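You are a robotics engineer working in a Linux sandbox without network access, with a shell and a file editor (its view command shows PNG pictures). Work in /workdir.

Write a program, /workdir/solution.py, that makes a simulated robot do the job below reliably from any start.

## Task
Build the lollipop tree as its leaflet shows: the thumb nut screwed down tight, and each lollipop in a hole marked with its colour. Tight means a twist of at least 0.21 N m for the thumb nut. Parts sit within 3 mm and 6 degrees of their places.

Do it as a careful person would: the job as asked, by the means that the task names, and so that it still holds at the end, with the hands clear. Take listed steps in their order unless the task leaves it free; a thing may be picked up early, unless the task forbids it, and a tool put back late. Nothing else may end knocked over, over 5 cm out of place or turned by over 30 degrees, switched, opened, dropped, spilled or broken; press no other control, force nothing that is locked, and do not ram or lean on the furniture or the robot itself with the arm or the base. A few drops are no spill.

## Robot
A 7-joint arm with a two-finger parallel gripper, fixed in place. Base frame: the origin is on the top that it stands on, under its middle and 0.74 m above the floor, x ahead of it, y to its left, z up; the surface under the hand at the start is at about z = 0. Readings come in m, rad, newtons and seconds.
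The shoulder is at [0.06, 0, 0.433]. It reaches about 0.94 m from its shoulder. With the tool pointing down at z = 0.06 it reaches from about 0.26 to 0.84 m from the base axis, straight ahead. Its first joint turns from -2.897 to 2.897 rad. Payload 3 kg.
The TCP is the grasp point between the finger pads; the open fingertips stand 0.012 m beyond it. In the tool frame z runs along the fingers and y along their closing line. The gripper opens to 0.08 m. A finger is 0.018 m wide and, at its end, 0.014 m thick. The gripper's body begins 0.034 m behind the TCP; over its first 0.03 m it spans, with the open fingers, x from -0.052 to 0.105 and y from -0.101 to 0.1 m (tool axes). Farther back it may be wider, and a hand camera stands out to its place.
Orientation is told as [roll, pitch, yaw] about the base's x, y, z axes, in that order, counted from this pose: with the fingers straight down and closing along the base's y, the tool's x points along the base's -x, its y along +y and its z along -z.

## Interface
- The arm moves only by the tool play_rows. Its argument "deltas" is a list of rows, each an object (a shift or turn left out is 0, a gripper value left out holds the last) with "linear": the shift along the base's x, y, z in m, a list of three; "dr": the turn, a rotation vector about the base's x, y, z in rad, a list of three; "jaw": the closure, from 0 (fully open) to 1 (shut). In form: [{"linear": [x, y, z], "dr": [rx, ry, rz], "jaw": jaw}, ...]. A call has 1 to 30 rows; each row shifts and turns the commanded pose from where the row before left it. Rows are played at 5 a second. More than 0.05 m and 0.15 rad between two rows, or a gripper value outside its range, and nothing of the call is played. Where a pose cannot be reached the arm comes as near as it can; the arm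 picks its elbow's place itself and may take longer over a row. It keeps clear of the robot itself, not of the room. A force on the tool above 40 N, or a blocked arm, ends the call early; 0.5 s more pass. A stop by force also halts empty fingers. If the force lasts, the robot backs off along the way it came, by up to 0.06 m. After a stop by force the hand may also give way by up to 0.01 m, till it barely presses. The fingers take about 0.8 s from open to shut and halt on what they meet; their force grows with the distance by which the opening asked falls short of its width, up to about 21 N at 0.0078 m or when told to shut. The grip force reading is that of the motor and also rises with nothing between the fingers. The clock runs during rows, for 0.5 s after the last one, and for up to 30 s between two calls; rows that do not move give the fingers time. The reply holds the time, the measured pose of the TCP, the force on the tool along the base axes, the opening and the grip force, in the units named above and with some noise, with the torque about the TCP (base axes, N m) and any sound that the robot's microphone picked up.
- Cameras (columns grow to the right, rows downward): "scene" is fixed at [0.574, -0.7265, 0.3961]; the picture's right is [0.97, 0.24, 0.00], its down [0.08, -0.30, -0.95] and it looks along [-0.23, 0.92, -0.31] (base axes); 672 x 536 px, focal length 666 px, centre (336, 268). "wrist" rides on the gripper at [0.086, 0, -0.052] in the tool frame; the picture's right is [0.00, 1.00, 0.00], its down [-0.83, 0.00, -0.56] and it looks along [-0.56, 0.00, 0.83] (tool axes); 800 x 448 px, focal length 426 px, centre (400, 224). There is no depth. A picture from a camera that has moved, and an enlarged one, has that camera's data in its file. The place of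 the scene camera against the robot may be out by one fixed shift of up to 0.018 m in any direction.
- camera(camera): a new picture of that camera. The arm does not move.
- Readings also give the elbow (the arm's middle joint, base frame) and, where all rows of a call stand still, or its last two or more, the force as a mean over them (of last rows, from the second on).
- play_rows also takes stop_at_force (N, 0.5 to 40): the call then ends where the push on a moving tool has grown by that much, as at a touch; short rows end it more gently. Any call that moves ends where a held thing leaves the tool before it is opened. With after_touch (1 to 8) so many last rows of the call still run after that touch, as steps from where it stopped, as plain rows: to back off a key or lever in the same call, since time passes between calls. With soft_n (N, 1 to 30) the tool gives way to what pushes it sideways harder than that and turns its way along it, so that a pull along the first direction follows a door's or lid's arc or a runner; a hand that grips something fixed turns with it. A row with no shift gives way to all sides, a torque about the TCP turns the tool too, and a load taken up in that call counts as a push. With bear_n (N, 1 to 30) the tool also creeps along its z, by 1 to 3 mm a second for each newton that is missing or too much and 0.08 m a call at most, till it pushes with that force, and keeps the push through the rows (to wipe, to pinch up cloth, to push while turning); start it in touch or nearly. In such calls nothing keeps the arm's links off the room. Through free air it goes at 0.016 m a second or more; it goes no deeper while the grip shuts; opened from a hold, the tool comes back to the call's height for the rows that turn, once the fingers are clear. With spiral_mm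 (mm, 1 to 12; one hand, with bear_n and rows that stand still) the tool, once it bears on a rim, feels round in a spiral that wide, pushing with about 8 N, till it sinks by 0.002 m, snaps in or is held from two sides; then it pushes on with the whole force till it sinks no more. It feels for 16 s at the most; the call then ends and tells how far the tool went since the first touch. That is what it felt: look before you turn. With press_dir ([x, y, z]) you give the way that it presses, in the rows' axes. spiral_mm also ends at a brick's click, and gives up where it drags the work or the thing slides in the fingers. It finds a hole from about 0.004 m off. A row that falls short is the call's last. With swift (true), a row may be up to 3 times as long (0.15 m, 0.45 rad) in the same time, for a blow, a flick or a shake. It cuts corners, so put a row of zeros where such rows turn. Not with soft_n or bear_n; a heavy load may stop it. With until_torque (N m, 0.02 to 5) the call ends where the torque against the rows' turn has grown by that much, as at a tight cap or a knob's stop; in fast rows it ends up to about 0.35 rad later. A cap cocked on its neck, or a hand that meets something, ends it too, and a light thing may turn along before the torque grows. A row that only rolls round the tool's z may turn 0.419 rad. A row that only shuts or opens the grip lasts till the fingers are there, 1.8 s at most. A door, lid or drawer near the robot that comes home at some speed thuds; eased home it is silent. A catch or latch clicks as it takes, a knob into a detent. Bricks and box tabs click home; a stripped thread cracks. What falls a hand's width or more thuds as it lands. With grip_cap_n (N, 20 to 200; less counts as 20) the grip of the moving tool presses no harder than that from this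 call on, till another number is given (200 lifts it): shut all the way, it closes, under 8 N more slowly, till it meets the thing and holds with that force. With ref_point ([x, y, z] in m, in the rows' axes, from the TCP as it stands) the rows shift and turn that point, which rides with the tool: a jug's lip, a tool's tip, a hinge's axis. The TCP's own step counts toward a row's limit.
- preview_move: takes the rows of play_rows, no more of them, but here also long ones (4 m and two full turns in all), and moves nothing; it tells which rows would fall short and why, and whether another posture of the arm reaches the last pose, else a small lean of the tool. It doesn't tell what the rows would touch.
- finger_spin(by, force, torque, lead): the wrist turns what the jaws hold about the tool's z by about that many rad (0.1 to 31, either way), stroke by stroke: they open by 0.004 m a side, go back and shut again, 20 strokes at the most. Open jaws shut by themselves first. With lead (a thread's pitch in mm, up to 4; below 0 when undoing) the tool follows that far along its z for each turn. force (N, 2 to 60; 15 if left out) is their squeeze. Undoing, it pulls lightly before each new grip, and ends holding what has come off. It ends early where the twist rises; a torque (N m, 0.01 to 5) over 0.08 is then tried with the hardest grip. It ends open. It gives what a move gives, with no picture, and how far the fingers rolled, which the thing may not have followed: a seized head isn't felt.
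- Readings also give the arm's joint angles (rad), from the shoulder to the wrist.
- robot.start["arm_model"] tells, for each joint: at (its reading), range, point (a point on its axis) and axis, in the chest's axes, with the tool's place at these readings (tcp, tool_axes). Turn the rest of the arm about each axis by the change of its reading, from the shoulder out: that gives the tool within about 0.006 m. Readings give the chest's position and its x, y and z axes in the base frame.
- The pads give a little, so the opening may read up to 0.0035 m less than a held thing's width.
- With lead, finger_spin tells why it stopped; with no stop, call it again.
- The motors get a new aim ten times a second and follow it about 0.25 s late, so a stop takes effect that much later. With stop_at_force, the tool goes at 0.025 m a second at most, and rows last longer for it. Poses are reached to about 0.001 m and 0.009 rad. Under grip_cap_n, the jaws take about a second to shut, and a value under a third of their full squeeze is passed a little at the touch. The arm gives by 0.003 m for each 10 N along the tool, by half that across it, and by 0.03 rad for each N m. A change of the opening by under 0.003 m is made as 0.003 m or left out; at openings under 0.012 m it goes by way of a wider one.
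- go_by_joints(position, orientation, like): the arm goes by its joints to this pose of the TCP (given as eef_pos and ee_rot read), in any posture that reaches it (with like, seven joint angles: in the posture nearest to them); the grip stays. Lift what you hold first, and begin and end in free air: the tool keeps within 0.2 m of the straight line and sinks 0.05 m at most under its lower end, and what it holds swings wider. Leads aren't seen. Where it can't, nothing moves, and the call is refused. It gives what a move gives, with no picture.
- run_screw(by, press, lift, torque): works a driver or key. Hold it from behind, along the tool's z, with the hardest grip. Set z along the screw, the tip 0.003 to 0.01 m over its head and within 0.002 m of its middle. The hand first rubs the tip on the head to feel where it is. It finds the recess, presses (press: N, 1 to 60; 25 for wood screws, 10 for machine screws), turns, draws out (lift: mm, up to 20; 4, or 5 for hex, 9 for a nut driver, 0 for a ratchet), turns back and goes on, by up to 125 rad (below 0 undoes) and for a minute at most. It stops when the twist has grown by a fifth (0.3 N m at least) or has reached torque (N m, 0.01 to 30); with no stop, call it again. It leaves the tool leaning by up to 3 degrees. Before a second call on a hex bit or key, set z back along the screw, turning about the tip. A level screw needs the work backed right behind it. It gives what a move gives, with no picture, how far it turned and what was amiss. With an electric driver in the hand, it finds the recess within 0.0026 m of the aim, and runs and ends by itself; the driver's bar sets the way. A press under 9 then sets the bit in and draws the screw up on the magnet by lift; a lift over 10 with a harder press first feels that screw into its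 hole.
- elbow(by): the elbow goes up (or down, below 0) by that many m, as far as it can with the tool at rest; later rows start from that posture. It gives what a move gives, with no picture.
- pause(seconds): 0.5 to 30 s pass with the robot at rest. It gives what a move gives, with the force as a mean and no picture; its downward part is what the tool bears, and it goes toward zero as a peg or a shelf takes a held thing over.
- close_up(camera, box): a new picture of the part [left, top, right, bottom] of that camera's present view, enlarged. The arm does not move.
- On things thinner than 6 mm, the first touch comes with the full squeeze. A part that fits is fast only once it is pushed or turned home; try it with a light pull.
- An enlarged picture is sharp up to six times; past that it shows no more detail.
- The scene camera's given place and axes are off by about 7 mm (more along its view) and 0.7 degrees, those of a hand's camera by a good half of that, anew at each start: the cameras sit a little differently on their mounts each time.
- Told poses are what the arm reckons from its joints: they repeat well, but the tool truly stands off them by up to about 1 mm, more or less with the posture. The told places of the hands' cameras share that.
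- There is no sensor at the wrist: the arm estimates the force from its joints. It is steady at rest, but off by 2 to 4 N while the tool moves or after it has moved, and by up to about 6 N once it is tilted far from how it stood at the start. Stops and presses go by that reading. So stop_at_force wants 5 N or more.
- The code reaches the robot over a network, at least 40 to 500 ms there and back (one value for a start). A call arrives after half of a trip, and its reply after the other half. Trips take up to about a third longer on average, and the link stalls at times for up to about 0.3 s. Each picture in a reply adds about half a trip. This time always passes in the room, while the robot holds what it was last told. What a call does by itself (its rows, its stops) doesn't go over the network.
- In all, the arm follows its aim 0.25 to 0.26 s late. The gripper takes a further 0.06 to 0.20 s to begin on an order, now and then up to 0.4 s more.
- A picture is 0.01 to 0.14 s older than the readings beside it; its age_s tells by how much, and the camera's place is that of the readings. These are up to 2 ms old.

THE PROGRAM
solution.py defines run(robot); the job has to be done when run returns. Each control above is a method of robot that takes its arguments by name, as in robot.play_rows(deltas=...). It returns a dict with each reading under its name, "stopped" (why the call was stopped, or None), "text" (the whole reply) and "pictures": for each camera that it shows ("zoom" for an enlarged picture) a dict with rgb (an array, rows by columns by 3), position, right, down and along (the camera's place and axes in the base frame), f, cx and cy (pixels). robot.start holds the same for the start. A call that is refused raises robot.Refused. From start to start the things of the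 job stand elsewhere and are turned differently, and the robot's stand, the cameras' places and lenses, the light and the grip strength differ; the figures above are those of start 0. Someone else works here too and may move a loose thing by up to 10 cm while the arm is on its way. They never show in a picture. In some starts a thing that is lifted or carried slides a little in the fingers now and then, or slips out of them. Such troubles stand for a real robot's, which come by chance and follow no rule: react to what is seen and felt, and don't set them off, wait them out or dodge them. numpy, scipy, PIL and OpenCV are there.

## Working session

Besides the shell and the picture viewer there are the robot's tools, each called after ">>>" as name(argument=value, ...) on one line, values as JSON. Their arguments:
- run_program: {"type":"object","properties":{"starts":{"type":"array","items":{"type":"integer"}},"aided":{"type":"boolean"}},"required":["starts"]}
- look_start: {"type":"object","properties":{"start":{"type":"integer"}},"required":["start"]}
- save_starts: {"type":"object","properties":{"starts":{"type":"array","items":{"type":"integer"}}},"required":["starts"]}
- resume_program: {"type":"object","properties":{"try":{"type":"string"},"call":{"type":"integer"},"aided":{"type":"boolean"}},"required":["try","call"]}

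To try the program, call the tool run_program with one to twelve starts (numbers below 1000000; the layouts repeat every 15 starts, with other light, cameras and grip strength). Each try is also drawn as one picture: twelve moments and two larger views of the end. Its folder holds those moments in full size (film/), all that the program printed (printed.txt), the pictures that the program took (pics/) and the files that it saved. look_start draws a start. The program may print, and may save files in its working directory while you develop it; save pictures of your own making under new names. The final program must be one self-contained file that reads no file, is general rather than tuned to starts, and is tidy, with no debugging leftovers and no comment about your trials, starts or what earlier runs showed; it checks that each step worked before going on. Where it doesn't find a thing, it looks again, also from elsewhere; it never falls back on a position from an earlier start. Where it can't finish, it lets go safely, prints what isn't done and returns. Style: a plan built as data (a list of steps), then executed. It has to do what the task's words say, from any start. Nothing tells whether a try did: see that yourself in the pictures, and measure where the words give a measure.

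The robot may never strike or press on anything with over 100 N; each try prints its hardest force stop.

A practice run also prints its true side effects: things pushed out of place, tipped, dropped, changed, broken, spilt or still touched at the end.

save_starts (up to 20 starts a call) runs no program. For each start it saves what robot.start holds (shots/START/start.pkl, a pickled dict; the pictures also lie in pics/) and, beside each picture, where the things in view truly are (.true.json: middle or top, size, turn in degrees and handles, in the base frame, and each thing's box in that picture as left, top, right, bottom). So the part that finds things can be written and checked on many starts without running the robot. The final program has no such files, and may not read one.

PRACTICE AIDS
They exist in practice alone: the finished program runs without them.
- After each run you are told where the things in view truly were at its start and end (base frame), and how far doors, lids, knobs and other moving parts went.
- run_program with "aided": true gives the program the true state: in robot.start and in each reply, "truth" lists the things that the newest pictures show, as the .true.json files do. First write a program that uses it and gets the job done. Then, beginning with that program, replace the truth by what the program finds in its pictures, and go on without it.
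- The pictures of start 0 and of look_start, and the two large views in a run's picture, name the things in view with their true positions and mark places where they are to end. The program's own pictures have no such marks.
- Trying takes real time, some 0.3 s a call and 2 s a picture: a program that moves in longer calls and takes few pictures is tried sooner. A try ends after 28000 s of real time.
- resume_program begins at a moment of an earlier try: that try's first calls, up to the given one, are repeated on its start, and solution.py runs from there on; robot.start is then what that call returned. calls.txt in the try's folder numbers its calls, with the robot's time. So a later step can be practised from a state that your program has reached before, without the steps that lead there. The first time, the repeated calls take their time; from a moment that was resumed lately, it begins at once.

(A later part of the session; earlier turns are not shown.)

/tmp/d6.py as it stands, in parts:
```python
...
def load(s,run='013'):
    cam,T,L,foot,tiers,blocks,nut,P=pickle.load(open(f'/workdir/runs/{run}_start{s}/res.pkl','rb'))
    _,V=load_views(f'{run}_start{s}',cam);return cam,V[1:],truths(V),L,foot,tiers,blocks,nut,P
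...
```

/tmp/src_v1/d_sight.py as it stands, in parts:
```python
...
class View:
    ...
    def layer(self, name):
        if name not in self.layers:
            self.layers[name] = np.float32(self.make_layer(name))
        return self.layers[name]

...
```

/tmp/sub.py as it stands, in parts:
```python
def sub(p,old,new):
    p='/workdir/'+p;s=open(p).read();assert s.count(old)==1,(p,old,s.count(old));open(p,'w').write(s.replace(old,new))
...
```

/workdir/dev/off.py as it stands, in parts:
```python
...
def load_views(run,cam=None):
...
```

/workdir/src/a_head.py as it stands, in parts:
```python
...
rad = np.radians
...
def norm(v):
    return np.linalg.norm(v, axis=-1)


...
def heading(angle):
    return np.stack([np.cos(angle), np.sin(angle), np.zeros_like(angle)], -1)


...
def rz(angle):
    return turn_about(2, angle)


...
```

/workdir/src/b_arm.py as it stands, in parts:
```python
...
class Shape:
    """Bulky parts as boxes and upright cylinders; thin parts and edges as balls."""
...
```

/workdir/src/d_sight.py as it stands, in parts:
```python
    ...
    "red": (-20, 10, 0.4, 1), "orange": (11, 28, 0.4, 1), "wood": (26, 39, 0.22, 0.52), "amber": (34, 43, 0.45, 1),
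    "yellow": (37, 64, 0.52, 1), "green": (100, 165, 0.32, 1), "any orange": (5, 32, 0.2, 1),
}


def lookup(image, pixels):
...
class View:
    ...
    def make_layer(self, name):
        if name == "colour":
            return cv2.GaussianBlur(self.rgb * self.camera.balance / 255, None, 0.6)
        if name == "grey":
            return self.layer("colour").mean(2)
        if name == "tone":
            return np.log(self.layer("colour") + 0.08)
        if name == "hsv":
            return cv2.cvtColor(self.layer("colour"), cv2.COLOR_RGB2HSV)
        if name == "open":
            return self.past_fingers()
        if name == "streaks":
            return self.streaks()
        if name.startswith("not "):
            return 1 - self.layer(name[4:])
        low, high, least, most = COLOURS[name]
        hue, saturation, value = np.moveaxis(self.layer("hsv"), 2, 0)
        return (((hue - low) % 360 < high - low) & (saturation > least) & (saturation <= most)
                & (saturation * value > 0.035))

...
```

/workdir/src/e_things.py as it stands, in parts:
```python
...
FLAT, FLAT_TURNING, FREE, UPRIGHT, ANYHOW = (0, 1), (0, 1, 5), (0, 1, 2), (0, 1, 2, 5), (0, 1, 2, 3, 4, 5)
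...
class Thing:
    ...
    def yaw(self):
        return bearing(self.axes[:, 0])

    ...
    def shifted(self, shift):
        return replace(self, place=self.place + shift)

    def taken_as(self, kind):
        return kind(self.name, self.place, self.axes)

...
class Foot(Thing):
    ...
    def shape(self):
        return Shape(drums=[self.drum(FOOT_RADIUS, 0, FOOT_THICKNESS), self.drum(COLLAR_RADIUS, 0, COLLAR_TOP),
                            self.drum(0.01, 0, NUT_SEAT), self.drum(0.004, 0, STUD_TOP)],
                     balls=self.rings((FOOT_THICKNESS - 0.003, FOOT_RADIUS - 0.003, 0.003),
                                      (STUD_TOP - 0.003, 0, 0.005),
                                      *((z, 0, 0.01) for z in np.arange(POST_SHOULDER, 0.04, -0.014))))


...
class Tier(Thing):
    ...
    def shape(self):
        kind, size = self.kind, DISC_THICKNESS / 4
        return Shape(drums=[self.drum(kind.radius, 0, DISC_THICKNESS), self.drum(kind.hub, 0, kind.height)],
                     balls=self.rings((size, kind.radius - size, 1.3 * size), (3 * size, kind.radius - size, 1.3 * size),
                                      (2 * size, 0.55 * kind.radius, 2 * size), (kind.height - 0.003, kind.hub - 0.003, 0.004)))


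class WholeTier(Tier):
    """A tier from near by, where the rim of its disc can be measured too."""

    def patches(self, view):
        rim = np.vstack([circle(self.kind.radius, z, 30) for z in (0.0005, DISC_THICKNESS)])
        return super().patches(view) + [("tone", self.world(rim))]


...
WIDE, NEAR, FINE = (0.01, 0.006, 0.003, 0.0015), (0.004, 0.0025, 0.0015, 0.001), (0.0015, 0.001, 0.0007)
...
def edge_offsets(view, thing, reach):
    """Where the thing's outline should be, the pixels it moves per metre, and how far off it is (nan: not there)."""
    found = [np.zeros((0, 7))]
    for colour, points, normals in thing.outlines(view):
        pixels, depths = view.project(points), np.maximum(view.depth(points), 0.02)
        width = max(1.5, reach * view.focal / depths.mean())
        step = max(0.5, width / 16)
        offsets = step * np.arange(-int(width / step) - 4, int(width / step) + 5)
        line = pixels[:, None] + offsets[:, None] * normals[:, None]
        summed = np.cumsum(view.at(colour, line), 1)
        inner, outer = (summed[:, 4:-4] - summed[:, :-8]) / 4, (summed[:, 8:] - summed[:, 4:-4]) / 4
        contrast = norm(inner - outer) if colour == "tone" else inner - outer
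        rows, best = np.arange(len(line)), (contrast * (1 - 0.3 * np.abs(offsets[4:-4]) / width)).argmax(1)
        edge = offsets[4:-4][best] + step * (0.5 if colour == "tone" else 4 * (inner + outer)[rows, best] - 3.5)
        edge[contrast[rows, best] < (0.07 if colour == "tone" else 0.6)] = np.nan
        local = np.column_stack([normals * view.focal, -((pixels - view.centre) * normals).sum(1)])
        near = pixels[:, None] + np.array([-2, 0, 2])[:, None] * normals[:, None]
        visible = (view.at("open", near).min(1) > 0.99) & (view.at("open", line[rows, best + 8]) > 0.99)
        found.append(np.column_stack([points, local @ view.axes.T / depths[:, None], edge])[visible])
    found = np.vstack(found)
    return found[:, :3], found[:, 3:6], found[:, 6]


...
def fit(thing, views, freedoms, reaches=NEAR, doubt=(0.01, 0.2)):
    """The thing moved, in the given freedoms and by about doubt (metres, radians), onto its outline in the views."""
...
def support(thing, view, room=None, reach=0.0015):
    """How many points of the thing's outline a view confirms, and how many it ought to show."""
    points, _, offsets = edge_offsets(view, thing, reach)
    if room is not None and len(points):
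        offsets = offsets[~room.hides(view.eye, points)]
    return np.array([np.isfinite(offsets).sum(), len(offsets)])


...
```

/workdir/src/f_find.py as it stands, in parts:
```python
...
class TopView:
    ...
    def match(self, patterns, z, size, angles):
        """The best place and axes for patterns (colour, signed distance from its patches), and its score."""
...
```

View /workdir/dev/t.png

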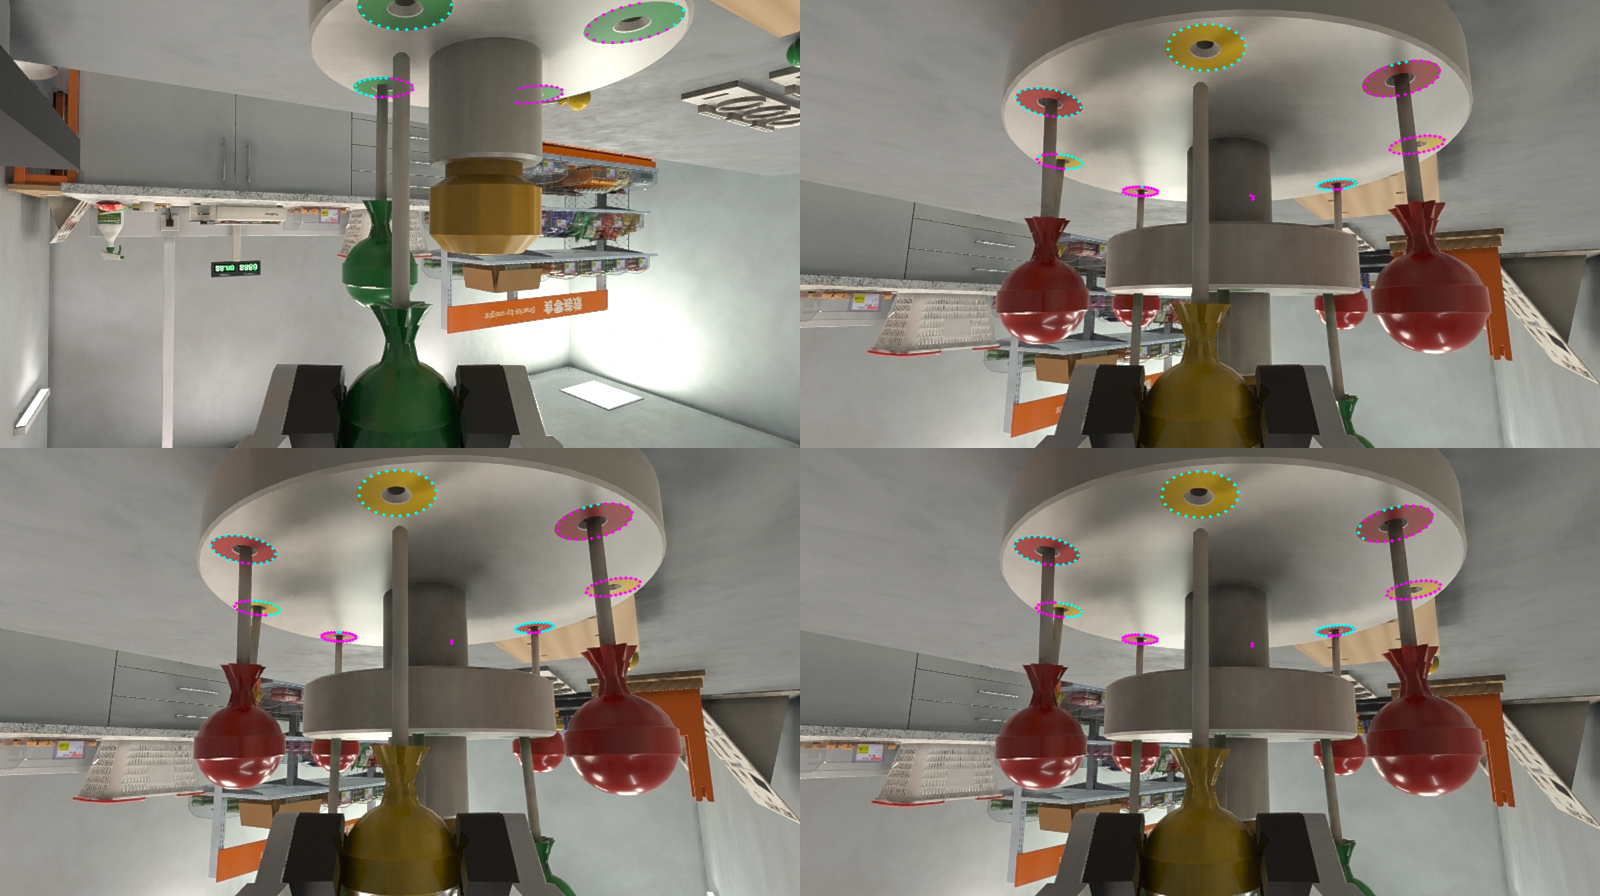

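```bash
cd /workdir/dev; cat > /tmp/e.py <<'E'
from sub import *
A,B,D,E,F,G,H,I,J=('src/a_head.py','src/b_arm.py','src/d_sight.py','src/e_things.py','src/f_find.py','src/g_bench.py','src/h_plan.py','src/i_hand.py','src/j_steps.py')
sub(D,'''"any orange": (5, 32, 0.2, 1),
}
''','''"any orange": (5, 32, 0.2, 1),
}
TINTS = {"red tint": (0.82, -0.41, -0.41), "yellow tint": (0.5, 0.31, -0.81), "green tint": (-0.66, 0.75, -0.09)}
''')
sub(D,'''        if name == "hsv":''','''        if name in TINTS:
            return self.layer("tone") @ np.float32(TINTS[name])
        if name == "hsv":''')
sub(E,'''class WholeTier(Tier):
    """A tier from near by, where the rim of its disc can be measured too."""
''','''class GlossyTier(Tier):
    """A tier from near by and at a slant, where glare may wash its marks out."""

    def patches(self, view):
        return [(f"{colour} tint", points) for colour, points in super().patches(view)]


class WholeTier(GlossyTier):
    """A tier in the hand, where the rim of its disc can be measured too."""
''')
sub(E,'''        edge = offsets[4:-4][best] + step * (0.5 if colour == "tone" else 4 * (inner + outer)[rows, best] - 3.5)
        edge[contrast[rows, best] < (0.07 if colour == "tone" else 0.6)] = np.nan
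''','''        graded = colour == "tone" or colour in TINTS
        edge = offsets[4:-4][best] + step * (0.5 if graded else 4 * (inner + outer)[rows, best] - 3.5)
        edge[contrast[rows, best] < (0.07 if graded else 0.6)] = np.nan
''')
E
python3 /tmp/e.py; ./build.sh; cat > /tmp/a.py <<'E'
import sys,re; sys.path.insert(0,'/workdir/dev')
from off import *
rng=np.random.default_rng(0)
def parse(line):
    m=re.match(r'> follow_tree @(\d+) (\w+ tier) \[(.*?)\] yaw(\S+)',line)
    return int(m[1]),Tier(m[2],np.array(m[3].split(),float),rz(rad(float(m[4]))))
for run in ('016_start16','016_start20','021_start30','021_start32','021_start33','021_start39'):
    cam,V=load_views(run);D={v.n:v for v in V};S=pickle.load(open(f'/workdir/runs/{run}/states.pkl','rb'));R=[]
    for line in open(f'/workdir/runs/{run}/printed.txt'):
        if not line.startswith('> follow_tree'): continue
        n,t=parse(line);d=pickle.loads([s for s in S if s[0]<n][-1][2]);v=D[n];v.camera=d['camera'];v.layers={}
        if not d['nut_tight']: continue
        room=sum((x.shape() for x in d['things'] if x.name!=t.name),Shape());row=[]
        for K in (Tier,GlossyTier):
            f=fit(t.taken_as(K),[v],UPRIGHT,WIDE[1:],(.004,.06));s=support(f,v,room)
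            g=fit(t.taken_as(K).shifted(.02*heading(rng.uniform(0,7))),[v],UPRIGHT,WIDE[1:],(.004,.06));s2=support(g,v,room)
            row+=[s[0]/s[1],s2[0]/max(1,s2[1]) if norm(g.place-f.place)>.003 else 0,*(1e3*(f.place-t.place*(0,0,1)))]
        R.append(row)
    R=np.array(R)
    for k in (0,5): print(run[-2:],'mask' if k==0 else 'tint','support min %.2f mean %.2f  false max %.2f'%(R[:,k].min(),R[:,k].mean(),R[:,k+1].max()),'scatter',R[:,k+2:k+5].std(0).round(2),'mean',R[:,k+2:k+5].mean(0).round(1))
E
export OMP_NUM_THREADS=1 OPENBLAS_NUM_THREADS=1; python3 /tmp/a.py
```

```text
16 mask support min 0.66 mean 0.81  false max 0.48 scatter [0.38 0.3  0.22] mean [ 263.8 -336.7    0.1]
16 tint support min 0.82 mean 0.88  false max 0.80 scatter [0.37 0.35 0.24] mean [ 263.8 -336.7    0.1]
20 mask support min 0.74 mean 0.84  false max 0.37 scatter [0.44 0.45 0.32] mean [454.8   4.1   0.9]
20 tint support min 0.80 mean 0.88  false max 0.57 scatter [0.42 0.51 0.31] mean [454.8   4.1   0.8]
30 mask support min 0.67 mean 0.82  false max 0.52 scatter [0.41 0.4  0.31] mean [346.6 207.5   0. ]
30 tint support min 0.78 mean 0.86  false max 0.40 scatter [0.43 0.39 0.33] mean [346.5 207.5  -0. ]
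32 mask support min 0.36 mean 0.71  false max 0.26 scatter [0.62 0.48 0.2 ] mean [ 301.2 -283.     0.3]
32 tint support min 0.76 mean 0.87  false max 0.50 scatter [0.55 0.35 0.22] mean [ 301.1 -283.     0.2]
33 mask support min 0.72 mean 0.86  false max 0.41 scatter [0.34 0.33 0.19] mean [ 436.  -160.5    0.2]
33 tint support min 0.81 mean 0.89  false max 0.69 scatter [0.3  0.27 0.16] mean [ 436.  -160.6    0.1]
39 mask support min 0.67 mean 0.79  false max 0.42 scatter [0.34 0.57 0.25] mean [ 341.4 -264.3    1. ]
39 tint support min 0.76 mean 0.86  false max 0.57 scatter [0.38 0.57 0.26] mean [ 341.4 -264.3    0.9]
```

```bash
cd /workdir; ls; wc -l src/*.py; cat dev/build.sh; cat dev/wrapper.py; ls runs 2>/dev/null | tail -5
```

```text
dev
pics
runs
shots
solution.py
src
start0
   125 src/a_head.py
   403 src/b_arm.py
    80 src/c_robot.py
   212 src/d_sight.py
   307 src/e_things.py
   328 src/f_find.py
   164 src/g_bench.py
   368 src/h_plan.py
   193 src/i_hand.py
   285 src/j_steps.py
  2465 total
#!/bin/bash
cat /workdir/src/[a-z]_*.py > /workdir/dev/main.py
import sys; sys.path.insert(0,'/workdir/dev')
import trace_ as T
def run(robot): T.run(robot,limit=1500)
020_start20
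021_start30
021_start32
021_start33
021_start39
```

```bash
cd /workdir; cat src/a_*.py src/b_*.py
```

```text
"""Builds the lollipop tree: two tiers on the post, the thumb nut, then twelve lollipops."""
from collections import Counter
from contextlib import contextmanager, suppress
from dataclasses import dataclass, field, replace
from functools import lru_cache, partial
from itertools import islice, product
from typing import Callable

import cv2
import numpy as np
from scipy.spatial.transform import Rotation

UP = np.array([0.0, 0.0, 1.0])
rad = np.radians


class Trouble(Exception):
    """An attempt did not work out."""


class NoWay(Trouble):
    """No free way was found for a move, so it was not begun."""


# ---------------------------------------------------------------- the kit (metres)

FOOT_RADIUS, FOOT_THICKNESS, COLLAR_RADIUS, COLLAR_TOP = 0.066, 0.016, 0.022, 0.035
POST_SIDE, POST_SHOULDER, STUD_TOP = 0.014, 0.141, 0.158
DISC_THICKNESS, MARK_RADIUS, SINK_RADIUS = 0.0195, 0.010, 0.004
NUT_RADIUS, NUT_HEIGHT, NUT_SEAT, THREAD_PITCH_MM = 0.016, 0.0245, 0.145, 1.25
HEAD_RADIUS, BELT_RADIUS, STICK_RADIUS, STICK_REACH = 0.0127, 0.0134, 0.0019, 0.0805
HEAD_HEIGHT, HOLE_DEPTH, TWIST = 0.0129, 0.016, ((0.003, 0.0175), (0.0062, 0.0255))
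BLOCK_LENGTH, BLOCK_HEIGHT, BLOCK_WIDTHS = 0.22, 0.028, {"wide block": 0.11, "long block": 0.055}
SHEET_WIDTH, SHEET_LENGTH, SHEET_SLOPE, SHEET_DEPTH = 0.42, 0.297, rad(62), 0.195
BENCH_SIDE = 0.58
SHEET_ROWS, SHEET_COLUMNS = (0.0, 0.008, 0.094, 0.181, 0.268, 0.297), (-0.21, -0.2, -0.067, 0.067, 0.2, 0.21)


@dataclass(frozen=True)
class TierKind:
    radius: float
    height: float
    hub: float
    ring: float
    seat: float
    marks: tuple  # colour and angle from a flat of the square bore


LOLLIPOP_COLOURS = ("green", "red", "yellow")
TIERS = {
    "large tier": TierKind(0.09, 0.06, 0.017, 0.077, 0.035,
                           tuple(("yellow" if k % 2 else "red", k * np.pi / 4) for k in range(8))),
    "small tier": TierKind(0.05, 0.05, 0.016, 0.038, 0.095,
                           tuple(("green", k * np.pi / 4) for k in (1, 3, 5, 7))),
}


# ---------------------------------------------------------------- small geometry

def norm(v):
    return np.linalg.norm(v, axis=-1)


def unit(v):
    return v / norm(v)[..., None]


def heading(angle):
    return np.stack([np.cos(angle), np.sin(angle), np.zeros_like(angle)], -1)


def bearing(v):
    return np.arctan2(v[..., 1], v[..., 0])


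def wrap(angle, period=2 * np.pi):
    return (angle + period / 2) % period - period / 2


def at_height(point, z):
    return np.array([point[0], point[1], z])


def turn_about(axis, angle):
    angle = np.asarray(angle, float)
    i, j = (axis + 1) % 3, (axis + 2) % 3
    matrix = np.zeros(angle.shape + (3, 3))
    matrix[..., axis, axis] = 1
    matrix[..., i, i] = matrix[..., j, j] = np.cos(angle)
    matrix[..., j, i] = np.sin(angle)
    matrix[..., i, j] = -matrix[..., j, i]
    return matrix


def rx(angle):
    return turn_about(0, angle)


def ry(angle):
    return turn_about(1, angle)


def rz(angle):
    return turn_about(2, angle)


def turned(vector):
    return Rotation.from_rotvec(vector).as_matrix()


def turn_between(start, end):
    return Rotation.from_matrix(end @ np.swapaxes(start, -1, -2)).as_rotvec()


def swing(a, b):
    """The least rotation that takes unit vector a to unit vector b."""
    axis = np.cross(a, b)
    return turned(axis / np.maximum(norm(axis), 1e-9)[..., None]
                  * np.arctan2(norm(axis), (a * b).sum(-1))[..., None])


def grid(*axes):
    return [a.ravel() for a in np.meshgrid(*axes, indexing="ij")]


# ---------------------------------------------------------------- the arm's kinematics

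DOWN = np.diag([-1.0, 1.0, -1.0])
SHOULDER = np.array([0.06, 0.0, 0.433])
UPPER_ARM, FOREARM, ELBOW_OFFSET, WRIST_OFFSET, TOOL_LENGTH = 0.316, 0.384, 0.0825, 0.088, 0.207
LINKS = ((0, 0, 0), (0, 0, -1), (0, UPPER_ARM, 1), (ELBOW_OFFSET, 0, 1),
         (-ELBOW_OFFSET, FOREARM, -1), (0, 0, 1), (WRIST_OFFSET, 0, 1))
JOINT_SIGN = np.array([1, 1, 1, -1, 1, -1, 1.0])
JOINT_ZERO = np.array([0, 0, 0, 0, 0, np.pi, np.pi / 4])
JOINT_LOW = np.array([-2.862, -1.727, -2.862, 0.5, -2.862, -0.575, -3.647])
JOINT_HIGH = np.array([2.862, 1.727, 2.862, 3.036, 2.862, 3.124, 2.076])
FLANGE_TURN = 0.75 * np.pi
DRAWN_IN = np.array([-0.3, 0.0, 2.5, 0.0, 0.94])  # joints 2 to 6 with the hand high and near, pointing down


def link_frames(q):
    """Place and axes of the seven links and of the tool, for any number of postures."""
    angles = np.asarray(q, float) * JOINT_SIGN + JOINT_ZERO
    axes = np.broadcast_to(np.eye(3), angles.shape[:-1] + (3, 3))
    place, frames = SHOULDER, []
    for k, (across, along, twist) in enumerate(LINKS):
        place = place + across * axes[..., 0]
        axes = axes @ rx(twist * np.pi / 2)
        place = place + along * axes[..., 2]
        axes = axes @ rz(angles[..., k])
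        frames.append((place, axes))
    return frames + [(place + TOOL_LENGTH * axes[..., 2], axes @ rz(FLANGE_TURN))]


def tool_pose(q):
    return link_frames(q)[-1]


def joint_room(q):
    return np.minimum(q - JOINT_LOW, JOINT_HIGH - q).min(-1)


def inverse_kinematics(places, axes, samples=48):
    """Postures that reach the tool poses, over a sweep of the last joint, and whose pose each is."""
    last = np.linspace(JOINT_LOW[6] + 0.08, JOINT_HIGH[6] - 0.08, samples) + JOINT_ZERO[6]
    owner, t7 = grid(np.arange(len(places)), last)
    link6 = axes[owner] @ rz(-FLANGE_TURN - t7) @ rx(-np.pi / 2)
    to_shoulder = SHOULDER - places[owner] + TOOL_LENGTH * axes[owner, :, 2] + WRIST_OFFSET * link6[..., 0]
    upper, fore = np.hypot(ELBOW_OFFSET, UPPER_ARM), np.hypot(ELBOW_OFFSET, FOREARM)
    cosine = (upper ** 2 + fore ** 2 - norm(to_shoulder) ** 2) / (2 * upper * fore)
    t4 = (np.arccos(np.clip(cosine, -1, 1)) + np.arctan2(-UPPER_ARM, -ELBOW_OFFSET)
          - np.arctan2(FOREARM, -ELBOW_OFFSET))
    x4 = ELBOW_OFFSET * (1 - np.cos(t4)) - UPPER_ARM * np.sin(t4)
    y4 = ELBOW_OFFSET * np.sin(t4) - UPPER_ARM * np.cos(t4) - FOREARM
    v6 = np.einsum("nji,nj->ni", link6, to_shoulder)
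    keep = (np.abs(cosine) < 1) & (np.abs(v6[:, 2]) < np.abs(x4))
    owner, t7, link6, t4, x4, y4, v6 = (a[keep] for a in (owner, t7, link6, t4, x4, y4, v6))
    first, found = np.arcsin(v6[:, 2] / x4), []
    for t5 in (first, wrap(np.pi - first)):
        t6 = (np.arctan2(y4, x4 * np.cos(t5)) - bearing(v6) + 1) % (2 * np.pi) - 1
        link3 = link6 @ rz(-t6) @ ry(-t5) @ rz(-t4) @ rx(-np.pi / 2)
        t1, t2 = bearing(link3[:, :, 2]), np.arccos(np.clip(link3[:, 2, 2], -1, 1))
        t3 = np.arctan2(link3[:, 2, 1], -link3[:, 2, 0])
        for shoulder in ((t1, t2, t3), (wrap(t1 + np.pi), -t2, wrap(t3 + np.pi))):
            found.append(np.stack([*shoulder, t4, t5, t6, t7], -1))
    q = (np.concatenate(found) - JOINT_ZERO) * JOINT_SIGN
    keep = joint_room(q) > 0.01
    return q[keep], np.tile(owner, 4)[keep]


def jacobian(frames):
    """How the tool shifts and, weighed as a length, turns with each joint."""
    spins = np.stack([axes[..., 2] for _, axes in frames[:7]], -2) * JOINT_SIGN[:, None]
    levers = np.stack([frames[-1][0] - place for place, _ in frames[:7]], -2)
    return np.swapaxes(np.concatenate([np.cross(spins, levers), 0.3 * spins], -1), -1, -2)


def force_noise(q):
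    """Newtons by which the felt force errs for a newton metre in the joints; large near a singular posture."""
    matrix = jacobian(link_frames(q))
    spread = np.linalg.inv(matrix @ np.swapaxes(matrix, -1, -2) + 1e-7 * np.eye(6))
    return np.sqrt(np.trace(spread[..., :3, :3], axis1=-2, axis2=-1))


def settle(q, place, axes):
    """The posture near q that reaches a nearby tool pose, as the arm would track it, or None."""
    q = np.array(q, float)
    for _ in range(12):
        frames = link_frames(q)
        error = np.concatenate([place - frames[-1][0], 0.3 * turn_between(frames[-1][1], axes)])
        if norm(error) < 1e-4:
            return q
        matrix = jacobian(frames)
        matrix[:, np.minimum(q - JOINT_LOW, JOINT_HIGH - q) < 0.005] *= 0.05
        step = matrix.T @ np.linalg.solve(matrix @ matrix.T + 1e-5 * np.eye(6), error)
        q = np.clip(q + step / max(1.0, np.abs(step).max() / 0.3), JOINT_LOW, JOINT_HIGH)
    return None


def track(q, places, axes):
    """Postures along straight tool moves through the places, or None where the arm cannot follow."""
    postures, here = [np.array(q, float)], tool_pose(q)[0]
    for there in places:
        for place in np.linspace(here, there, int(norm(there - here) / 0.012) + 2)[1:]:
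            q = settle(postures[-1], place, axes)
            if q is None or np.abs(q - postures[-1]).max() > 0.25:
                return None
            postures.append(q)
        here = there
    return np.array(postures)


def awkwardness(q):
    """A cost that grows near joint limits, with a stretched or swung-out elbow and a flipped wrist."""
    room = np.minimum(q - JOINT_LOW, JOINT_HIGH - q)
    return ((np.maximum(0, 1 - room / 0.3) ** 2).sum(-1) + 0.12 * q[..., 2] ** 2 + 0.04 * q[..., 4] ** 2
            + np.maximum(0, 0.9 - q[..., 3]) + np.maximum(0, -0.5 - q[..., 1]))


# ---------------------------------------------------------------- shapes and clearances

def span(x, y, z, axes=np.eye(3)):
    """A box from its extents: middle, half sizes and axes."""
    extents = np.array([x, y, z], float)
    return extents.mean(1), np.abs(extents[:, 1] - extents[:, 0]) / 2, axes


def placed(box, place, axes):
    return place + axes @ box[0], box[1], axes @ box[2]


def box_edges(box, step):
    middle, half, axes = box
    points = [np.insert(np.array(corner, float), k, t)
              for k in range(3) for corner in product((-1, 1), repeat=2)
              for t in np.linspace(-1, 1, int(2 * half[k] / step) + 2)]
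    return middle + (np.unique(points, axis=0) * half) @ axes.T


def balls_at(points, radius):
    points = np.reshape(points, (-1, 3))
    return np.column_stack([points, np.broadcast_to(radius, len(points))])


def box_distance(points, box):
    """Signed distance to a box; points are columns."""
    middle, half, axes = (np.float32(a) for a in box)
    over = np.abs(axes.T @ points - (middle @ axes)[:, None]) - half[:, None]
    return np.sqrt((np.maximum(over, 0) ** 2).sum(0)) + np.minimum(over.max(0), 0)


def drum_distance(points, drum):
    """Signed distance to an upright cylinder; points are columns."""
    x, y, radius, bottom, top = np.float32(drum)
    side = np.sqrt((points[0] - x) ** 2 + (points[1] - y) ** 2) - radius
    end = np.abs(points[2] - (bottom + top) / 2) - (top - bottom) / 2
    return np.sqrt(np.maximum(side, 0) ** 2 + np.maximum(end, 0) ** 2) + np.minimum(np.maximum(side, end), 0)


def columns(points):
    return np.ascontiguousarray(np.reshape(points, (-1, 3)).T, np.float32)


def carried(places, axes, points):
    """Points given in a frame, for each of that frame's poses."""
    return places[..., None, :] + points @ np.swapaxes(axes, -1, -2)


@dataclass
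class Shape:
    """Bulky parts as boxes and upright cylinders; thin parts and edges as balls."""
    boxes: list = field(default_factory=list)
    drums: list = field(default_factory=list)
    balls: np.ndarray = field(default_factory=lambda: np.zeros((0, 4)))

    def __add__(self, other):
        return Shape(self.boxes + other.boxes, self.drums + other.drums, np.vstack([self.balls, other.balls]))

    @staticmethod
    def edged(*boxes):
        return Shape(list(boxes), balls=balls_at(np.vstack([box_edges(box, 0.012) for box in boxes]), 0.0))

    def grown(self, margin):
        return Shape([(middle, half + margin, axes) for middle, half, axes in self.boxes],
                     [np.add(drum, (0, 0, margin, -margin, margin)) for drum in self.drums],
                     self.balls + (0, 0, 0, margin))

    def around(self, point, reach, lowest=0.0):
        """The parts within reach of a point, without the balls below a height."""
        column = columns(point)
        return Shape([b for b in self.boxes if box_distance(column, b)[0] < reach],
                     [d for d in self.drums if drum_distance(column, d)[0] < reach],
                     self.balls[(norm(self.balls[:, :3] - point) < reach) & (self.balls[:, 2] >= lowest)])

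    def solid_distance(self, points):
        column = columns(points)
        least = np.ones(column.shape[1], np.float32)
        for box in self.boxes:
            least = np.minimum(least, box_distance(column, box))
        for drum in self.drums:
            least = np.minimum(least, drum_distance(column, drum))
        return least.reshape(np.shape(points)[:-1])

    def hides(self, eyes, points):
        """Whether a bulky part stands between eyes and points."""
        shares = np.linspace(0, 1, 40)[1:, None] ** 1.5
        lines = points[..., None, :] + shares * (eyes - points)[..., None, :]
        return (self.solid_distance(lines) < 0).any(-1)

    def distance(self, points):
        least = self.solid_distance(points)
        if len(self.balls):
            column, middles = columns(points), np.float32(self.balls[:, :3])
            squares = (middles ** 2).sum(1)[:, None] - 2 * middles @ column + (column ** 2).sum(0)
            gaps = np.sqrt(np.maximum(squares, 0)) - np.float32(self.balls[:, 3:])
            least = np.minimum(least, gaps.min(0).reshape(least.shape))
        return least


HAND_BOXES = (
    span((-0.021, 0.021), (-0.102, 0.102), (-0.05, -0.034)),
    span((-0.027, 0.027), (-0.103, 0.103), (-0.07, -0.05)),
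    span((-0.032, 0.032), (-0.103, 0.103), (-0.106, -0.07)),
    span((-0.033, 0.033), (-0.092, 0.102), (-0.145, -0.106)),
    span((-0.052, -0.02), (-0.016, 0.016), (-0.081, -0.044)),
    span((0.03, 0.08), (-0.005, 0.005), (-0.096, -0.074)),
    span((0.078, 0.104), (-0.013, 0.013), (-0.078, -0.052), ry(rad(-34.2))),
)
HAND_POINTS = np.vstack([box_edges(box, 0.035) for box in HAND_BOXES])
HAND_MARGIN, ARM_MARGIN = 0.002, 0.012
FINGER_REACH = 0.012
LINK_BALLS = {
    2: np.array([(0, 0, -0.1, 0.06), (0.08, 0.06, 0, 0.058), (0.08, 0.02, 0, 0.058)]),
    3: np.array([(0, 0, 0.02, 0.058), (0, 0, 0.06, 0.058), (-0.08, 0.095, 0, 0.06)]),
    4: np.array([(0, 0, -0.22, 0.06), (0, 0.04, -0.18, 0.052), (0, 0.08, -0.13, 0.036),
                 (0, 0.085, -0.08, 0.036), (0, 0.055, 0, 0.058), (0, 0.08, 0, 0.055)]),
    5: np.array([(0, 0, 0, 0.058), (0.044, 0, 0, 0.056), (0.088, 0.035, 0, 0.054), (0.088, -0.015, 0, 0.054)]),
    6: np.array([(0, 0, 0.075, 0.048)]),
}
PLATE = span((-0.197, 0.148), (-0.131, 0.214), (0.064, 0.1))
PLATE_RIM = box_edges(PLATE, 0.012)
STAND = Shape([PLATE, span((-0.095, 0.07), (-0.098, 0.096), (0.1, 0.125))],
              [(0, 0, 0.125, 0, 0.064), (0.06, 0, 0.076, 0.1, 0.17), (0.0, 0, 0.09, 0.1, 0.19),
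               (0.06, 0, 0.066, 0.17, 0.24), (0.06, 0, 0.06, 0.24, 0.433)],
              balls_at(PLATE_RIM[PLATE_RIM[:, 0] > -0.1], 0.0))
POLE = Shape(drums=[(-0.162, 0.169, 0.045, 0.1, 1.6)])
OWN_BODY = STAND.grown(0.011) + POLE  # with the distance that the robot keeps from itself


@lru_cache(64)
def finger_boxes(gap):
    return [box for side in (1, -1) for box in (
        span((-0.009, 0.009), (side * gap / 2, side * (gap / 2 + 0.0145)), (-0.012, FINGER_REACH)),
        span((-0.0105, 0.0105), (side * (gap / 2 + 0.005), side * (gap / 2 + 0.026)), (-0.034, -0.014)))]


@lru_cache(64)
def finger_points(gap):
    return np.vstack([box_edges(box, 0.013) for box in finger_boxes(gap)])


def hand_height(places, axes, gap):
    """Least height of the hand over the table, for many tool poses."""
    body, fingers = ((axes[:, 2] @ points.T).min(1) for points in (HAND_POINTS, finger_points(gap)))
    return places[:, 2] + np.minimum(body - HAND_MARGIN, fingers)


def hand_clearance(room, places, axes, gap):
    """Least distance of the hand from the room, for many tool poses."""
    if len(places) > 500:
        return np.concatenate([hand_clearance(room, places[k:k + 500], axes[k:k + 500], gap)
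                               for k in range(0, len(places), 500)])
    least = np.ones(len(places))
    local = (room.balls[:, :3] - places[:, None]) @ axes
    for boxes, points, margin in ((HAND_BOXES, HAND_POINTS, HAND_MARGIN), (finger_boxes(gap), finger_points(gap), 0.0)):
        gaps = room.solid_distance(carried(places, axes, points)).min(1)
        if len(room.balls):
            gaps = np.minimum(gaps, (Shape(list(boxes)).solid_distance(local) - room.balls[:, 3]).min(1))
        least = np.minimum(least, gaps - margin)
    return least


def load_clearance(room, places, axes, load):
    """Distance from the room and the table of each ball that the hand carries (given in the tool's frame)."""
    middles = carried(places, axes, load[:, :3])
    return np.minimum(room.distance(middles), middles[..., 2]) - load[:, 3]


def arm_clearance(room, q):
    """Least distance of the arm's links from the room, and of its wrist and hand from its own body."""
    frames = link_frames(q)
    middles = np.concatenate([carried(*frames[k], b[:, :3]) for k, b in LINK_BALLS.items()], 1)
    radii = np.concatenate([b[:, 3] for b in LINK_BALLS.values()])
    gaps = np.minimum((room + POLE).distance(middles), middles[..., 2]) - radii - ARM_MARGIN
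    outer = len(LINK_BALLS[2]) + len(LINK_BALLS[3])
    points = np.concatenate([middles[:, outer:], carried(*frames[-1], HAND_POINTS[::3])], 1)
    sizes = np.concatenate([radii[outer:], np.full(len(HAND_POINTS[::3]), 0.006)])
    own, offsets = STAND.solid_distance(points), points - SHOULDER
    own[:, len(LINK_BALLS[4]):len(radii) - outer] -= 0.016
    for link, low, high in ((1, -0.07, 0.07), (2, 0.0, 0.15)):
        axis = frames[link][1][:, None, :, 2]
        along = np.clip((offsets * axis).sum(-1), low, high)
        own = np.minimum(own, norm(offsets - along[..., None] * axis) - 0.06)
    return gaps.min(1), (own - sizes).min(1)


def clearance(room, q, gap, load=None):
    """Least distance of the whole arm, and its load, from everything."""
    places, axes = tool_pose(q)
    gaps, own = arm_clearance(room, q)
    room = room + OWN_BODY
    found = [gaps, 3 * own, hand_clearance(room, places, axes, gap), hand_height(places, axes, gap)]
    return np.min(found + ([] if load is None else [load_clearance(room, places, axes, load).min(1)]), 0)


def best_postures(room, places, axes, near=None):
    """For each tool pose the handiest clear posture and its cost (infinite where there is none)."""
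    q, owner = inverse_kinematics(places, axes, 48 if len(places) > 50 else 96)
    best, costs = np.zeros((len(places), 7)), np.full(len(places), np.inf)
    cost = awkwardness(q) + (0 if near is None else 0.12 * np.abs(q - near).max(1))
    order = np.lexsort((cost, owner))
    rank = np.arange(len(order)) - np.searchsorted(owner[order], owner[order])
    for low, high in ((0, 4), (4, 16), (16, 200)):
        batch = order[(rank >= low) & (rank < high) & (cost[order] < costs[owner[order]] - 0.5)]
        if len(batch):
            gaps, own = arm_clearance(room, q[batch])
            total = (cost[batch] + np.maximum(0, 1 - gaps / 0.03) ** 2 + 2 * np.maximum(0, 1 - own / 0.03) ** 2
                     + np.clip(force_noise(q[batch]) / 10 - 0.9, 0, 3))
            for k in np.flatnonzero((gaps > 0) & (own > 0.003)):
                if total[k] < costs[owner[batch[k]]]:
                    costs[owner[batch[k]]], best[owner[batch[k]]] = total[k], q[batch[k]]
    return best, costs


def find_route(room, start, goal, gap, load=None):
    """Postures between which straight joint moves stay clear, the goal last; None if there are none."""
    ends = np.array([start, goal])
    end_room = np.minimum(clearance(room, ends, gap, load), 0.025) - 0.002

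    def clear(a, b):
        q = np.linspace(a, b, int(np.abs(b - a).max() / 0.035) + 3)
        places = tool_pose(q)[0]
        if (places[:, 2].min() < places[[0, -1], 2].min() - 0.03
                or norm(places - np.linspace(places[0], places[-1], len(q))).max() > 0.15):
            if np.abs(b - a).max() < 0.4:
                return None
            halves = clear(a, (a + b) / 2), clear((a + b) / 2, b)
            return None if None in halves else halves[0] + [(a + b) / 2] + halves[1]
        from_ends = np.abs(q[:, None] - ends).max(-1)
        needed = np.minimum(0.025, (end_room + 0.04 * np.maximum(0, from_ends - 0.1)).min(1))
        for part in (slice(3, None, 6), slice(None)):
            if len(q[part]) and (clearance(room, q[part], gap, load) < needed[part]).any():
                return None
        return []

    direct = clear(start, goal)
    if direct is not None:
        return direct + [goal]
    rng, nodes = np.random.default_rng(0), [start, goal]
    for q in ends:
        place, axes = tool_pose(q)
        for rise in (0.06, 0.14, 0.24):
            path = track(q, [place + rise * UP], axes)
            nodes += [] if path is None else [path[-1]]
        nearby = np.clip(q + rng.normal(0, 0.18, (80, 7)), JOINT_LOW + 0.05, JOINT_HIGH - 0.05)
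        nodes += list(nearby[np.argsort(-clearance(room, nearby, gap, load))[:6]])
    blocked, edges = {(0, 1)}, {}
    for spread in (0.0, 0.15, 0.3, 0.6):
        shares = np.clip(rng.uniform(-0.2, 1.2, (120, 2)), 0, 1)[:, [0, 0, 0, 0, 1, 1, 1]]
        trial = start + shares * (goal - start)
        trial[:, 1:6] += rng.uniform(0, 1, (len(trial), 2))[:, [0, 0, 0, 1, 1]] * (DRAWN_IN - trial[:, 1:6])
        trial = np.clip(trial + rng.normal(0, spread, trial.shape), JOINT_LOW + 0.1, JOINT_HIGH - 0.1)
        trial = trial[(tool_pose(trial)[0][:, 2] > 0.2) & (trial[:, 1] > -0.7)]
        nodes += list(trial[clearance(room, trial, gap, load) > 0.04][:25])
        steps = np.array(nodes)[:, None] - np.array(nodes)
        lengths = np.abs(steps).max(-1) + 0.2 * norm(steps) + 0.5
        for _ in range(120):
            for i, j in blocked:
                lengths[i, j] = lengths[j, i] = np.inf
            chain = shortest_chain(lengths)
            if chain is None:
                break
            for i, j in zip(chain, chain[1:]):
                if (i, j) not in edges:
                    edges[i, j] = clear(nodes[i], nodes[j])
                if edges[i, j] is None:
                    blocked.add((i, j))
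                    break
            else:
                return [q for i, j in zip(chain, chain[1:]) for q in edges[i, j] + [nodes[j]]]
    return None


def shortest_chain(lengths):
    """The cheapest chain of nodes from node 0 to node 1."""
    cost, before = lengths[0].copy(), np.zeros(len(lengths), int)
    for _ in range(5):
        through = cost[:, None] + lengths
        better = through.min(0) < cost
        cost[better], before[better] = through.min(0)[better], through.argmin(0)[better]
    if np.isinf(cost[1]):
        return None
    chain = [1]
    while chain[0] != 0:
        chain.insert(0, before[chain[0]])
    return chain
```

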